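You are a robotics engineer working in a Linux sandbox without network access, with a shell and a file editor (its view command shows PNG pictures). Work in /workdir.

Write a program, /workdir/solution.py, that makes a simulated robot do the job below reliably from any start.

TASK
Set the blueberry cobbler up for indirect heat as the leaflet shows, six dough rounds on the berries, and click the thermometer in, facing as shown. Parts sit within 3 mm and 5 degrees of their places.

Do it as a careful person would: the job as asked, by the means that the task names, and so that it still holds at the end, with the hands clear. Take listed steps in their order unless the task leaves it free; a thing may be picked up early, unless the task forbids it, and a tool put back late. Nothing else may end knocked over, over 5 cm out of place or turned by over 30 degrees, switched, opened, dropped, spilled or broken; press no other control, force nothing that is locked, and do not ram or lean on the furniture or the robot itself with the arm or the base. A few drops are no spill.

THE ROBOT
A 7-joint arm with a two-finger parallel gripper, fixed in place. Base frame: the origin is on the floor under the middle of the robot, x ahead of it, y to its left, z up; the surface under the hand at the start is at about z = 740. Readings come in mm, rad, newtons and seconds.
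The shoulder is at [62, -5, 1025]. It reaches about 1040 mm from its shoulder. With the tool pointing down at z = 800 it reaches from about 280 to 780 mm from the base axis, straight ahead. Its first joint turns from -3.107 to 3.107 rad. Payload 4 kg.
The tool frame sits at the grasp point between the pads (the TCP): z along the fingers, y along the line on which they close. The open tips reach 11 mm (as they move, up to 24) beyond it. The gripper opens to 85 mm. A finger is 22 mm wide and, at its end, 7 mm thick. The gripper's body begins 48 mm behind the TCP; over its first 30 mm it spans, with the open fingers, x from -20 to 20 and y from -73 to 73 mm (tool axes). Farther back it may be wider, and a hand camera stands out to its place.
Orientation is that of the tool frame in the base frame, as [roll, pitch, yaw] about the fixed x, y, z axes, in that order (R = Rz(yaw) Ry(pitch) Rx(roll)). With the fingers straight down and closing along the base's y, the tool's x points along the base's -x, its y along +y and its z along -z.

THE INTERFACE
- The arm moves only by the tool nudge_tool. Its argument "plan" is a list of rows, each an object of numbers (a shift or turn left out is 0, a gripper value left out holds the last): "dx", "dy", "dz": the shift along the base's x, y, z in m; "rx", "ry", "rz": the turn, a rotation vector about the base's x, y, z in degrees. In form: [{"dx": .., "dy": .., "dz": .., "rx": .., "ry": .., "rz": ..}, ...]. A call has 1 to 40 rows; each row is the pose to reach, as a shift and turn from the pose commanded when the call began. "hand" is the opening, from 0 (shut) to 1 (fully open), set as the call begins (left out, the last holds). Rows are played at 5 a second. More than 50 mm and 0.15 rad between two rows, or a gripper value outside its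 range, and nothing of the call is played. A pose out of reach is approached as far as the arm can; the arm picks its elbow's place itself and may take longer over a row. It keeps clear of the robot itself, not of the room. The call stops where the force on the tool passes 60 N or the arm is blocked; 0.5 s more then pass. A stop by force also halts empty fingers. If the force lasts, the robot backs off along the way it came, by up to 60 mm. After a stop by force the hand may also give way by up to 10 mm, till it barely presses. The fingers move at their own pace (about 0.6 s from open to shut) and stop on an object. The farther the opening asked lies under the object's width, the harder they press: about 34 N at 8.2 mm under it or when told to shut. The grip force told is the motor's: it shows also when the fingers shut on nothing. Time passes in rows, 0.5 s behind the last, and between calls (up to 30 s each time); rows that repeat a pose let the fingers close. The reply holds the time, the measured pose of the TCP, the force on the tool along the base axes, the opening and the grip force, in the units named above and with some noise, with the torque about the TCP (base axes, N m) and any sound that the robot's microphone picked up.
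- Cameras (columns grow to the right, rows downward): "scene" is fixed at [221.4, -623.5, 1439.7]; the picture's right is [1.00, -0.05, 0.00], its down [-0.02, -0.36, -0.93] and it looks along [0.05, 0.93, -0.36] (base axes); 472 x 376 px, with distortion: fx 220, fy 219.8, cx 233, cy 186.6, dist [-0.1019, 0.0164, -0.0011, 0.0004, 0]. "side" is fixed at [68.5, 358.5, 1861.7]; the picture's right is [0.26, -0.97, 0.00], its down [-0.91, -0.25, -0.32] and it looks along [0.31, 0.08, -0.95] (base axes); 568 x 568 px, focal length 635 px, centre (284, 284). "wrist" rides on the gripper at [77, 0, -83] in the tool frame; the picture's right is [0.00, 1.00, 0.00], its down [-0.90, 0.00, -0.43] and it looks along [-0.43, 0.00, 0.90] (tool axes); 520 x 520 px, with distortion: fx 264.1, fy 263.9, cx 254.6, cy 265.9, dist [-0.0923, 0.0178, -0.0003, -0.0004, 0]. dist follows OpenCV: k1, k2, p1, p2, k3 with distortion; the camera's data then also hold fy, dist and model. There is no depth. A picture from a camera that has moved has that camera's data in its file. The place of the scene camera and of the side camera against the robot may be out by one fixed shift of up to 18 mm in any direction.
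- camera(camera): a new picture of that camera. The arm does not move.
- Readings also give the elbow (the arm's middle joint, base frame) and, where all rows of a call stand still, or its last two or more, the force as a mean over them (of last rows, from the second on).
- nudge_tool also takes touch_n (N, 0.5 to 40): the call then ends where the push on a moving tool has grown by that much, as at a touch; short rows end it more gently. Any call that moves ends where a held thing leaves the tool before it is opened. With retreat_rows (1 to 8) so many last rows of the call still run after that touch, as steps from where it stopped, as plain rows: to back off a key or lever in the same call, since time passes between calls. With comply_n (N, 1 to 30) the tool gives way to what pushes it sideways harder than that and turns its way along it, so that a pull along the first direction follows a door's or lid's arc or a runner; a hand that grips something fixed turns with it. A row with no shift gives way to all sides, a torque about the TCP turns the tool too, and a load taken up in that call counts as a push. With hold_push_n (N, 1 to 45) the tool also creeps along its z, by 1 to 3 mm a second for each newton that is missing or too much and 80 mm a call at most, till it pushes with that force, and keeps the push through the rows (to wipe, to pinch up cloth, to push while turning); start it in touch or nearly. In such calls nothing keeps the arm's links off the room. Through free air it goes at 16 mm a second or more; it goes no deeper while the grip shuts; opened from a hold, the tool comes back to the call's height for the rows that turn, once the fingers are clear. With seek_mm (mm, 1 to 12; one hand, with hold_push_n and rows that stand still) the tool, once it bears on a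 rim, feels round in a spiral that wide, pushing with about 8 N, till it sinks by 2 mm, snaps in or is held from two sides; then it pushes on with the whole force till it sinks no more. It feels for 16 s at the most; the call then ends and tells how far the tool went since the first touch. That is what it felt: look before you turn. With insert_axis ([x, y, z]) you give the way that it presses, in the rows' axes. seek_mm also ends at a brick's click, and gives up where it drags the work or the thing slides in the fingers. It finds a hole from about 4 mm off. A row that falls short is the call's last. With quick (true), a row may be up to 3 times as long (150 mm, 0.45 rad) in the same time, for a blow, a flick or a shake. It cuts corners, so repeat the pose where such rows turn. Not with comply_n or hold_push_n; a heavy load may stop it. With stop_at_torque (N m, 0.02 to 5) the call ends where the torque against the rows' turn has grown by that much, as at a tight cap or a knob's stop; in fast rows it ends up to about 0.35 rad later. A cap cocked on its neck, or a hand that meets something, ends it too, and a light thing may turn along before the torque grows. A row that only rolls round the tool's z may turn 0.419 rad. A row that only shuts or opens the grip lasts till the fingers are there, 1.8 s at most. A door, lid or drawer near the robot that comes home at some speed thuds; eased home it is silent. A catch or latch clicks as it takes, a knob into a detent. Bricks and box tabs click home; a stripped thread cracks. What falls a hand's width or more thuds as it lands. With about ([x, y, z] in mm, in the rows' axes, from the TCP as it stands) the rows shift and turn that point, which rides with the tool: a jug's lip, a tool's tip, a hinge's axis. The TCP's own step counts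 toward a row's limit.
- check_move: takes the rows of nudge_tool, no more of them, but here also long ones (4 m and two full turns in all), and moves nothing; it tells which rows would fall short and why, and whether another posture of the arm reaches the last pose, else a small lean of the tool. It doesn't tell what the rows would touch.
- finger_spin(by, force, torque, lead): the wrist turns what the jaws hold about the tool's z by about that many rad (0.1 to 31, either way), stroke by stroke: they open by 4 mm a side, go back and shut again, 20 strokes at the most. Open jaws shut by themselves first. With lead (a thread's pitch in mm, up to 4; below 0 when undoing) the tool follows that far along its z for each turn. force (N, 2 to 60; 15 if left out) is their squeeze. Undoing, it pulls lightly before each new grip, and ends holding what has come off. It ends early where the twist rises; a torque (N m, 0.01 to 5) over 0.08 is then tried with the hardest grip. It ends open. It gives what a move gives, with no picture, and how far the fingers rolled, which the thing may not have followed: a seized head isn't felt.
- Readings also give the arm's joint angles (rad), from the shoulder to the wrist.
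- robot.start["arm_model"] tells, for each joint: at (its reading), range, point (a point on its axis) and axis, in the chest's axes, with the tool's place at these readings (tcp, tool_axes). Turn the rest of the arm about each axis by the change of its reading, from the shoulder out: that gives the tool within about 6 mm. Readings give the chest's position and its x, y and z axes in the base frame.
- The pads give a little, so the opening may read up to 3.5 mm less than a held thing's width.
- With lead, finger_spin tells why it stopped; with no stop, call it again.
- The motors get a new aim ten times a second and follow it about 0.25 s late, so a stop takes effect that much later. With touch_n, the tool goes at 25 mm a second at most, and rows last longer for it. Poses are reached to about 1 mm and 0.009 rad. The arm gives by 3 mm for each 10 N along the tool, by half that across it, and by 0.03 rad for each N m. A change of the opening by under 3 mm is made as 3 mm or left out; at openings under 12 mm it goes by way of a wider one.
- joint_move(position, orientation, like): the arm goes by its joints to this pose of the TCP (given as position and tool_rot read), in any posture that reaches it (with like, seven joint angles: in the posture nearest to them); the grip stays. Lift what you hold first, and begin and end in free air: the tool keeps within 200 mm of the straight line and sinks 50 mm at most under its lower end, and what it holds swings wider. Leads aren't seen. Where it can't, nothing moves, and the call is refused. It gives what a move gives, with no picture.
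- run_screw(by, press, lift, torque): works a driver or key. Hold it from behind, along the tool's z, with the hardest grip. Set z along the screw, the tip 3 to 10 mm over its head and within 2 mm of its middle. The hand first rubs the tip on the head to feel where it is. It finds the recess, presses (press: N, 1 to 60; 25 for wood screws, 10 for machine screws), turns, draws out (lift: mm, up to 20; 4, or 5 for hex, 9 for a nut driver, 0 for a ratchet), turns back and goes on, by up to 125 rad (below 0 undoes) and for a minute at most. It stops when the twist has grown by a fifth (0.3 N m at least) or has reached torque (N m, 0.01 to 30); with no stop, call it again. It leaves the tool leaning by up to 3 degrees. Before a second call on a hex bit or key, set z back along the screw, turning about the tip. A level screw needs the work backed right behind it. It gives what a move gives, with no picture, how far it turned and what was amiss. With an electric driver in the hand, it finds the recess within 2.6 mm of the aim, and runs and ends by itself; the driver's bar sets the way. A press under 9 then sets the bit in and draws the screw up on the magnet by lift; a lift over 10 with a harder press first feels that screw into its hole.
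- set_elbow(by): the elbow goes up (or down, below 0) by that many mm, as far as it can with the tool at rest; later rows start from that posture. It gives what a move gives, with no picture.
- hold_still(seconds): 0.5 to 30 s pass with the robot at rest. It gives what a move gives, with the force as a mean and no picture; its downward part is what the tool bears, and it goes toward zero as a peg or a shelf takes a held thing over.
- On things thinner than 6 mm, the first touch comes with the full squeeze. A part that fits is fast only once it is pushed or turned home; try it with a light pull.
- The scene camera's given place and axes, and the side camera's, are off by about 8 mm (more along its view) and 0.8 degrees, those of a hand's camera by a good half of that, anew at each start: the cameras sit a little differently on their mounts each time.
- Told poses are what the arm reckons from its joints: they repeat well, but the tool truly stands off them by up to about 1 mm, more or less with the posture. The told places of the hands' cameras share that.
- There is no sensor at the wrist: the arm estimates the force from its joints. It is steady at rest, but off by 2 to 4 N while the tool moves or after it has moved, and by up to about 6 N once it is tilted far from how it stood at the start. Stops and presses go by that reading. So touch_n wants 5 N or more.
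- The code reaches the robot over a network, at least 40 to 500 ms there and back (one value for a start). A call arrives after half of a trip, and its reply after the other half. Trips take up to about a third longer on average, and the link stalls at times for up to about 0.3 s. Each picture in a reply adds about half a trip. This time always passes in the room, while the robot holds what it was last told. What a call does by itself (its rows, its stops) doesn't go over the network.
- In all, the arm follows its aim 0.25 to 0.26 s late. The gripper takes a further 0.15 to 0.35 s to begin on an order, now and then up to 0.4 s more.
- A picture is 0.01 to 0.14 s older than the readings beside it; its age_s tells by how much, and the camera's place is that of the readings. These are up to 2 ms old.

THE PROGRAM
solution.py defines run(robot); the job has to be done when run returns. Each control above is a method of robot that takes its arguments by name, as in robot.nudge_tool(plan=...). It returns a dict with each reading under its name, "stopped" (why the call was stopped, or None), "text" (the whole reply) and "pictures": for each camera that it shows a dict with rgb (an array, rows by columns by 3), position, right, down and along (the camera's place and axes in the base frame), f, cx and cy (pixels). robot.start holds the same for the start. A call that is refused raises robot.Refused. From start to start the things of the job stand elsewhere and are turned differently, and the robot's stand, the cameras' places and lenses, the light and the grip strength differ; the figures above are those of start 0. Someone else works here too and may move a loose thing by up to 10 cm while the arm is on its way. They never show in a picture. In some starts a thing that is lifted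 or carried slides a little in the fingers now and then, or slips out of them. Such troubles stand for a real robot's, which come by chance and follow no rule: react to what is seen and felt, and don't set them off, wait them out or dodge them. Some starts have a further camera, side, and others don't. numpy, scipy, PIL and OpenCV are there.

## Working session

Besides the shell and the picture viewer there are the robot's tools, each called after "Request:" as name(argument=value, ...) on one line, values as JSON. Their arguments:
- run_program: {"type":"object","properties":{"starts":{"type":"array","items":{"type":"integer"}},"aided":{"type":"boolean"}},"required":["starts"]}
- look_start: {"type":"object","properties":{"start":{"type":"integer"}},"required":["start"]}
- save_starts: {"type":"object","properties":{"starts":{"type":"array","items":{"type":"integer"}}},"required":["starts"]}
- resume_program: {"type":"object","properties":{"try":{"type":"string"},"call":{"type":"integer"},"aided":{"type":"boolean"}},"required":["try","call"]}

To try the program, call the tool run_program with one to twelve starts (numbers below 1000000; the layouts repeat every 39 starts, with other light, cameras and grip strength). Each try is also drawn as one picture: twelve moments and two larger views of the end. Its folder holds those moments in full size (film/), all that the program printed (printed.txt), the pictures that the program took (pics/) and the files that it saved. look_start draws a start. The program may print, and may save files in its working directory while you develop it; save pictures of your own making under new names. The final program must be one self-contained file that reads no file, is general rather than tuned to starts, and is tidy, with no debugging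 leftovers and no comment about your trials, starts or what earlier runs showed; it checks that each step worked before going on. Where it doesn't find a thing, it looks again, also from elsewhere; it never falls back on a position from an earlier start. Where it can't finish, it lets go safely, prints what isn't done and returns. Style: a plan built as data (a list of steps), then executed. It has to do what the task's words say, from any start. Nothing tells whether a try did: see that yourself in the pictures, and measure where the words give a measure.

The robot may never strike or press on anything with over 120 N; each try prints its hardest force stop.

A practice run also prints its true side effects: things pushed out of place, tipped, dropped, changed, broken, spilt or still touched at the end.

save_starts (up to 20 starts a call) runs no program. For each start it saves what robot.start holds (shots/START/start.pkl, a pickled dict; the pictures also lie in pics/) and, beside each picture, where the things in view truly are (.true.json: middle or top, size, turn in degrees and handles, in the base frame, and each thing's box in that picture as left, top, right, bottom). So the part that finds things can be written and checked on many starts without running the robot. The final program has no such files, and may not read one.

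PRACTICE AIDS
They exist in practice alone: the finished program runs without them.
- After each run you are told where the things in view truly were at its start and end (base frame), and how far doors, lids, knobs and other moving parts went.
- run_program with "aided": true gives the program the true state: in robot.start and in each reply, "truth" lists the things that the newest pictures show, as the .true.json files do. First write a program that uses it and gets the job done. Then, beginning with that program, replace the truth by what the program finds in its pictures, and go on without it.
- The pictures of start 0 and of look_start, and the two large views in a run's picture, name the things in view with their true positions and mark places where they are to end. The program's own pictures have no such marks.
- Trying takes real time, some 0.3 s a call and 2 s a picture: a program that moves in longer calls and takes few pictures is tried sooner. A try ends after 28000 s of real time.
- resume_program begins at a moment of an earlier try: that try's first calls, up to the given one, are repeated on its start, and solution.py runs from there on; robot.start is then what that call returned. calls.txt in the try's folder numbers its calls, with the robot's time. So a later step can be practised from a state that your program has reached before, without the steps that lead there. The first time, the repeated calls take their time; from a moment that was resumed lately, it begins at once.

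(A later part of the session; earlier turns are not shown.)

```bash
cd /workdir; python3 dev/rep.py 031
```

```text
##### 031_start10 !! Trouble with the heat shield on the grate: the heat shiel
ing the grate and the !! Trouble with finding the grate and the parts: the grate and its socket don't show clearly.
heat shield on the gr #23 sits heat shield (0 0) 0.95 miss inf [ 1.  -1.7] err [ 0.4 -1.2 -0.8] yaw 0.0 truetilt 4
heat shield on the gr nudge 161.30 stopped in row 3: the force on the tool changed by ()  (10.70 0.50) (-2.30 -1.80 1.90) 2.80 35.20
heat shield on the gr #28 sits heat shield (0 0) 0.97 miss inf [5.1 2. ] err [ 0.6 -1.4 -0.7] yaw 0.5 truetilt 4
heat shield on the gr nudge 193.50 stopped in row 3: the force on the tool changed by ()  (10.93 0.31) (-1.60 -1.60 -1.50) 2.80 35.70
heat shield on the gr #33 sits heat shield (0 0) 0.96 miss inf [ 0.9 -0.7] err [ 0.3 -1.3 -0.8] yaw -0.0 truetilt 4
heat shield on the gr nudge 224.70 stopped in row 3: the force on the tool changed by ()  (10.72 0.38) (-0.40 -0.70 0.80) 2.80 35.80
heat shield on the gr #38 sits heat shield (0 0) 0.96 miss inf [ 2.9 -1. ] err [ 0.3 -0.8 -0.9] yaw -0.5 truetilt 4
heat shield on the gr !! Trouble with the heat shield on the grate: the heat shield doesn't come to sit in its place.
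heat shield on the gr #42 hold (0.79 True [1.6 0.1 3.1] [0.2 0.  0.4]) 3.10 35.10 err [-0.2  0.3 -0.5] yaw -0.1 truetilt 1
heat shield on the gr nudge 255.70 stopped in row 3: the force on the tool changed by ()  (8.46 0.57) (0.60 -1.30 -0.80) 2.80 35.70
heat shield on the gr #43 sits heat shield (0 0) 0.96 miss inf [ 0.7 -0.5] err [ 0.1 -1.3 -0.9] yaw 0.2 truetilt 4
heat shield on the gr nudge 287.40 stopped in row 3: the force on the tool changed by ()  (11.40 0.58) (0.00 0.00 -2.30) 2.80 35.40
heat shield on the gr #48 sits heat shield (0 0) 0.96 miss inf [ 1.6 -0.6] err [ 1.  -1.1 -0.9] yaw 0.0 truetilt 4
heat shield on the gr nudge 319.00 stopped in row 3: the force on the tool changed by ()  (10.53 0.33) (0.90 -0.90 -2.00) 2.80 35.40
heat shield on the gr #53 sits heat shield (0 0) 0.97 miss inf [ 1.7 -0.8] err [ 0.2 -0.4 -1. ] yaw -0.1 truetilt 4
heat shield on the gr nudge 350.50 stopped in row 3: the force on the tool changed by ()  (10.36 0.32) (1.00 -0.70 0.20) 2.80 34.80
heat shield on the gr #58 sits heat shield (0 0) 0.94 miss inf [-11.2  -2.2] err [ 0.1 -0.5 -0.6] yaw -0.2 truetilt 4
heat shield on the gr !! Trouble with the heat shield on the grate: the heat shield doesn't come to sit in its place.
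heat shield on the gr nudge 381.70 stopped in row 4: the force on the tool changed by ()  (10.58 0.26) (-0.40 -1.40 -1.60) 2.80 35.30
heat shield on the gr #63 sits heat shield (0 0) 0.96 miss inf [0.9 1.6] err [ 0.2 -0.7 -0.9] yaw -0.2 truetilt 4
heat shield on the gr nudge 413.40 stopped in row 3: the force on the tool changed by ()  (10.31 0.45) (0.20 -0.20 2.00) 2.80 35.10
heat shield on the gr #68 sits heat shield (0 0) 0.96 miss inf [ 3.8 -0.4] err [ 0.3 -0.9 -0.8] yaw -0.1 truetilt 4
heat shield on the gr nudge 444.80 stopped in row 4: the force on the tool changed by ()  (10.32 0.51) (-1.20 -2.80 1.10) 2.80 35.20
heat shield on the gr #73 sits heat shield (0 0) 0.96 miss inf [0.4 0.5] err [-0.3 -0.9 -0.8] yaw -0.2 truetilt 4
heat shield on the gr nudge 476.30 stopped in row 3: the force on the tool changed by ()  (10.43 0.27) (-0.80 -2.40 1.70) 2.80 35.10
heat shield on the gr #78 sits heat shield (0 0) 0.95 miss inf [-0.  -0.5] err [ 0.6 -1.  -0.7] yaw -0.3 truetilt 4
heat shield on the gr !! Trouble with the heat shield on the grate: the heat shield doesn't come to sit in its place.
heat shield on the gr nudge 507.10 stopped in row 3: the force on the tool changed by ()  (10.47 0.45) (0.10 -0.90 1.40) 2.80 35.20
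heat shield on the gr #83 sits heat shield (0 0) 0.97 miss inf [ 0.9 -1.2] err [ 0.6 -1.1 -0.8] yaw 0.2 truetilt 4
heat shield on the gr nudge 538.40 stopped in row 3: the force on the tool changed by ()  (10.81 0.66) (0.30 -1.60 -0.80) 2.80 34.80
heat shield on the gr #88 sits heat shield (0 0) 0.96 miss inf [0.9 0.2] err [ 0.6 -0.2 -0.7] yaw 0.1 truetilt 4
heat shield on the gr nudge 569.70 stopped in row 4: the force on the tool changed by ()  (10.81 0.47) (-0.40 -0.10 -0.90) 2.80 35.00
heat shield on the gr #93 sits heat shield (0 0) 0.95 miss inf [ 1.4 -0.1] err [-0.  -0.7 -0.8] yaw -0.3 truetilt 4
heat shield on the gr nudge 601.50 stopped in row 3: the force on the tool changed by ()  (11.15 0.92) (1.70 -1.40 1.50) 2.80 35.80
heat shield on the gr #98 sits heat shield (0 0) 0.71 miss inf [-0.1  6. ] err [ -4.4   5.3 -16.7] yaw -0.2 truetilt 4
heat shield on the gr !! Trouble with the heat shield on the grate: the heat shield doesn't come to sit in its place.
heat shield on the gr !! Trouble with the heat shield on the grate: the heat shield isn't where it was.
heat shield on the gr !! Trouble with the heat shield on the grate: the heat shield isn't to be found.
heat shield on the gr !! Not done: the heat shield on the grate; the trivet in the shield; the dish on the trivet; the front middle dough round; the front left dough round;
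  rounds
  END shi 27.5 z776 a1 | tri 306.7 z755 a0 | dis 396.3 z766 a-5 | rou 212.7 z758 | rou 301.3 z750 | rou 244.0 z754 | rou 121.3 z758 | rou 161.0 z750 | rou 137.0 z758 | the 430.2 z747 a171
##### 031_start11 == None t 571.30
heat shield on the gr #12 hold (0.84 True [1.4 0.6 2.9] [0.7 0.4 0.4]) 3.30 31.30 err [ 2.  -0.2 -0.8] yaw -0.0 truetilt 1
heat shield on the gr nudge 82.10 stopped in row 4: the force on the tool changed by ()  (7.40 0.40) (1.30 -0.10 -0.70) 2.90 31.30
trivet in the shield  #18 hold (0.59 False [ 1.5 -0.7  1.1] [-1.9  0.2 -0.3]) 48.00 35.60 err [ 0.4 -0.4  7.9] yaw 0.9 truetilt 0
trivet in the shield  nudge 125.90 stopped in row 4: the force on the tool changed by ()  (9.93 0.15) (1.30 3.40 1.00) 48.00 36.10
dish on the trivet t  nudge 161.20 stopped in row 6: the held thing left the tool; th ()  (1.24 0.82) (0.90 0.70 1.40) 0.00 26.30
dish on the trivet t  lost 0.00 26.30
dish on the trivet t  !! Trouble with the dish on the trivet: the dish isn't in the fingers.
dish on the trivet t  !! Trouble with the dish on the trivet: the dish isn't where it was.
dish on the trivet t  nudge 199.50 stopped in row 6: the held thing left the tool; th ()  (0.42 0.53) (0.40 1.30 1.10) 0.00 28.60
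dish on the trivet t  lost 0.00 28.60
dish on the trivet t  !! Trouble with the dish on the trivet: the dish isn't in the fingers.
front right dough rou nudge 334.80 stopped in row 3: the held thing left the tool; th ()  (0.14 0.11) (-0.20 -0.90 3.90) 37.20 8.90
thermometer clicked i tip [ 0.3  0.6 -8.7] 1.00
  snap -5.80 2.80 13.20) 14.10 35.8
  rounds 36.7/5.3 36.3/5.5 36.7/5.8 36.3/7.0 36.7/6.0 36.7/5.5
  END shi 0.2 z767 a0 | tri 0.8 z776 a0 | dis 0.2 z817 a0 | rou 0.6 z835 | rou 1.3 z835 | rou 0.6 z835 | rou 0.5 z835 | rou 0.5 z835 | rou 1.9 z835 | the 0.3 z798 a0
##### 031_start12 == None t 591.20
dish on the trivet t  #24 sits dish (0 0) 0.92 miss 3.90 [ 1.5 -3.2] err [ 0.1 -0.4  0.4] yaw 0.2 truetilt 0
dish on the trivet t  #29 sits dish (0 0) 0.91 miss 2.64 [ 1.6 -0.1] err [-0.1 -0.5  0.6] yaw -0.1 truetilt 0
back left dough round #59 sits dough round (-56 28) 0.83 miss 2.36 [-0.1 -2.4] err [-0.3 -0.5 -0.5] yaw 0.0 truetilt 0
back left dough round grip dough round lean 24 (0.24 1.70)
thermometer clicked i #75 hold (1.00 True [ 1.1  0.5 -0.3] [  1.1 -20.1  -7.2]) 46.10 38.50 err [-1.8  0.2  4.1] yaw -6.5 truetilt 91
thermometer clicked i #81 hold (0.92 True [-0.1  0.  -3.3] [ 0.  -3.7 -0.8]) 46.10 38.50 err [ 2.8 -1.4 -0.8] yaw -14.1 truetilt 2
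thermometer clicked i tip [ 0.5 -0.3 -8.1] 1.55
  snap -6.20 -0.70 15.30) 14.00 38.8
  rounds 37.3/5.9 36.7/6.5 37.3/5.6 37.3/6.0 36.7/6.7 37.3/6.1 36.7/6.4
  END shi 1.0 z767 a0 | tri 2.5 z776 a0 | dis 1.6 z817 a0 | rou 1.4 z835 | rou 1.4 z835 | rou 1.9 z835 | rou 2.2 z835 | rou 1.4 z835 | rou 1.9 z835 | the 1.0 z798 a0
##### 031_start13 !! Trouble with the front right dough round: the dough round
heat shield on the gr #19 hold (0.90 True [-3.4  0.6 -3.2] [-1.5  2.2 -0.1]) 3.20 28.30 err [-3.2 -0.6 -1.2] yaw -0.3 truetilt 1
front middle dough ro nudge 212.10 stopped in row 3: the held thing left the tool; th ()  (0.95 0.21) (1.80 0.20 -0.70) 33.90 10.50
front middle dough ro nudge 213.30 stopped in row 3: the held thing left the tool; th ()  (0.41 0.06) (1.40 0.10 -1.00) 35.50 1.80
front middle dough ro #34 down 0.72 -2.11 err [ 1.   1.5 -0. ] yaw 0.0 truetilt 1
front left dough roun #41 sits dough round (0 -28) 0.48 miss 3.38 [2.7 0.5] err [ 1.3  0.9 -0. ] yaw 0.0 truetilt 0
front right dough rou lost 30.70 17.30
front right dough rou !! Trouble with the front right dough round: the dough round isn't in the fingers.
front right dough rou lost 32.80 24.90
front right dough rou !! Trouble with the front right dough round: the dough round isn't in the fingers.
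front right dough rou !! Trouble with the front right dough round: the dough round isn't to be found.
front right dough rou !! Trouble with the front right dough round: the dough round isn't to be found.
front right dough rou !! Trouble with the front right dough round: the dough round isn't to be found.
front right dough rou !! Trouble with the front right dough round: the dough round isn't to be found.
front right dough rou !! Not done: the front right dough round; the back middle dough round; the back left dough round; the back right dough round; the thermometer clicked 
  rounds 35.5/1.7 36.0/6.3
  END shi 1.3 z767 a0 | tri 0.3 z776 a1 | dis 0.3 z817 a1 | rou 230.5 z758 | rou 149.5 z758 | rou 0.6 z835 | rou 0.9 z835 | rou 250.1 z750 | rou 143.8 z758 | the 484.3 z748 a66
##### 031_start5 == None t 589.30
front middle dough ro !! Trouble with the front middle dough round: the dough round isn't where it was.
back right dough roun nudge 463.80 stopped in row 3: the force on the tool changed by ()  (4.58 0.22) (-1.60 -0.80 -0.50) 36.70 7.40
thermometer clicked i tip [ 0.5  0.6 -8. ] 0.86
  snap -0.70 -3.10 12.10) 14.00 34.9
  rounds 36.4/6.1 37.2/7.6 36.4/6.2 36.7/5.8 36.4/6.2 36.7/7.5
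  END shi 1.0 z767 a0 | tri 1.0 z776 a-1 | dis 1.0 z817 a0 | rou 1.4 z835 | rou 0.0 z835 | rou 0.0 z835 | rou 3.6 z835 | rou 2.2 z835 | rou 0.0 z835 | the 1.1 z798 a0
##### 031_start6 !! Trouble with finding the grate and the parts: the grate a
ing the grate and the !! Trouble with finding the grate and the parts: the grate and its socket don't show clearly.
ing the grate and the !! Trouble with finding the grate and the parts: the grate and its socket don't show clearly.
ing the grate and the !! Trouble with finding the grate and the parts: the grate and its socket don't show clearly.
ing the grate and the !! Trouble with finding the grate and the parts: the grate and its socket don't show clearly.
ing the grate and the !! Trouble with finding the grate and the parts: the grate and its socket don't show clearly.
ing the grate and the !! Trouble with finding the grate and the parts: the grate and its socket don't show clearly.
ing the grate and the !! Not done: finding the grate and the parts; freeing the parts to be lifted; the heat shield on the grate; the trivet in the shield; the dish on the 
  rounds
  END shi 244.1 z750 a-89 | tri 373.1 z755 a88 | dis 390.5 z766 a-9 | rou 202.1 z756 | rou 204.3 z758 | rou 221.8 z758 | rou 115.3 z758 | rou 121.2 z758 | rou 112.9 z758 | the 535.1 z748 a173
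##### 031_start8 !! Trouble with finding the grate and the parts: the grate a
ing the grate and the !! Trouble with finding the grate and the parts: the grate and its socket don't show clearly.
ing the grate and the !! Trouble with finding the grate and the parts: the grate and its socket don't show clearly.
ing the grate and the !! Trouble with finding the grate and the parts: the grate and its socket don't show clearly.
ing the grate and the !! Trouble with finding the grate and the parts: the grate and its socket don't show clearly.
ing the grate and the !! Trouble with finding the grate and the parts: the grate and its socket don't show clearly.
ing the grate and the !! Trouble with finding the grate and the parts: the grate and its socket don't show clearly.
ing the grate and the !! Not done: finding the grate and the parts; freeing the parts to be lifted; the heat shield on the grate; the trivet in the shield; the dish on the 
  rounds
  END shi 285.5 z750 a-80 | tri 370.9 z755 a19 | dis 364.9 z766 a4 | rou 207.6 z758 | rou 119.3 z758 | rou 225.3 z758 | rou 121.9 z758 | rou 347.2 z750 | rou 134.6 z758 | the 240.2 z753 a-84
##### 031_start9 !! Trouble with the front middle dough round: the dough roun
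dish on the trivet t  #25 sits dish (0 0) 0.93 miss 2.94 [2.1 1.6] err [ 0.4  0.4 -0.1] yaw -0.2 truetilt 0
front middle dough ro nudge 230.00 stopped in row 3: the held thing left the tool; th ()  (22.60 0.13) (0.50 -1.40 -1.20) 36.00 0.10
front middle dough ro lost 36.00 0.10
front middle dough ro !! Trouble with the front middle dough round: the dough round isn't in the fingers.
front middle dough ro #36 near dough round [417.9 240.6 734.9] tilt 14.6 err [-1.6  0.6 -5.4] yaw 0.0 truetilt 0
front middle dough ro nudge 252.60 stopped in row 3: the held thing left the tool; th ()  (0.30 0.06) (-0.50 -1.40 1.60) 36.00 3.20
front middle dough ro nudge 253.90 stopped in row 3: the held thing left the tool; th ()  (0.63 0.00) (-0.80 -1.70 1.00) 35.20 1.90
front middle dough ro !! Trouble with the front middle dough round: the dough round isn't to be found.
front middle dough ro !! Trouble with the front middle dough round: the dough round isn't to be found.
front middle dough ro !! Trouble with the front middle dough round: the dough round isn't to be found.
front middle dough ro !! Trouble with the front middle dough round: the dough round isn't to be found.
front middle dough ro !! Trouble with the front middle dough round: the dough round isn't to be found.
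front middle dough ro !! Not done: the front middle dough round; the front left dough round; the front right dough round; the back middle dough round; the back left dough r
  rounds 34.4/31.2 34.8/1.5
  END shi 1.1 z767 a0 | tri 1.1 z776 a1 | dis 1.3 z817 a1 | rou 188.5 z750 | rou 202.1 z758 | rou 239.4 z757 | rou 126.5 z758 | rou 128.2 z758 | rou 1.9 z835 | the 485.1 z748 a66
```

```bash
cd /workdir; ls; wc -l src/*.py
```

```text
build.py
dev
pics
runs
shots
solution.py
src
start0
  162 src/p1_geometry.py
  411 src/p2_vision.py
   46 src/p2z_calib.py
   86 src/p3_room.py
   77 src/p4_arm.py
  100 src/p5_parts.py
  192 src/p6_looking.py
  450 src/p7_job.py
   41 src/p8_plan.py
 1565 total
```

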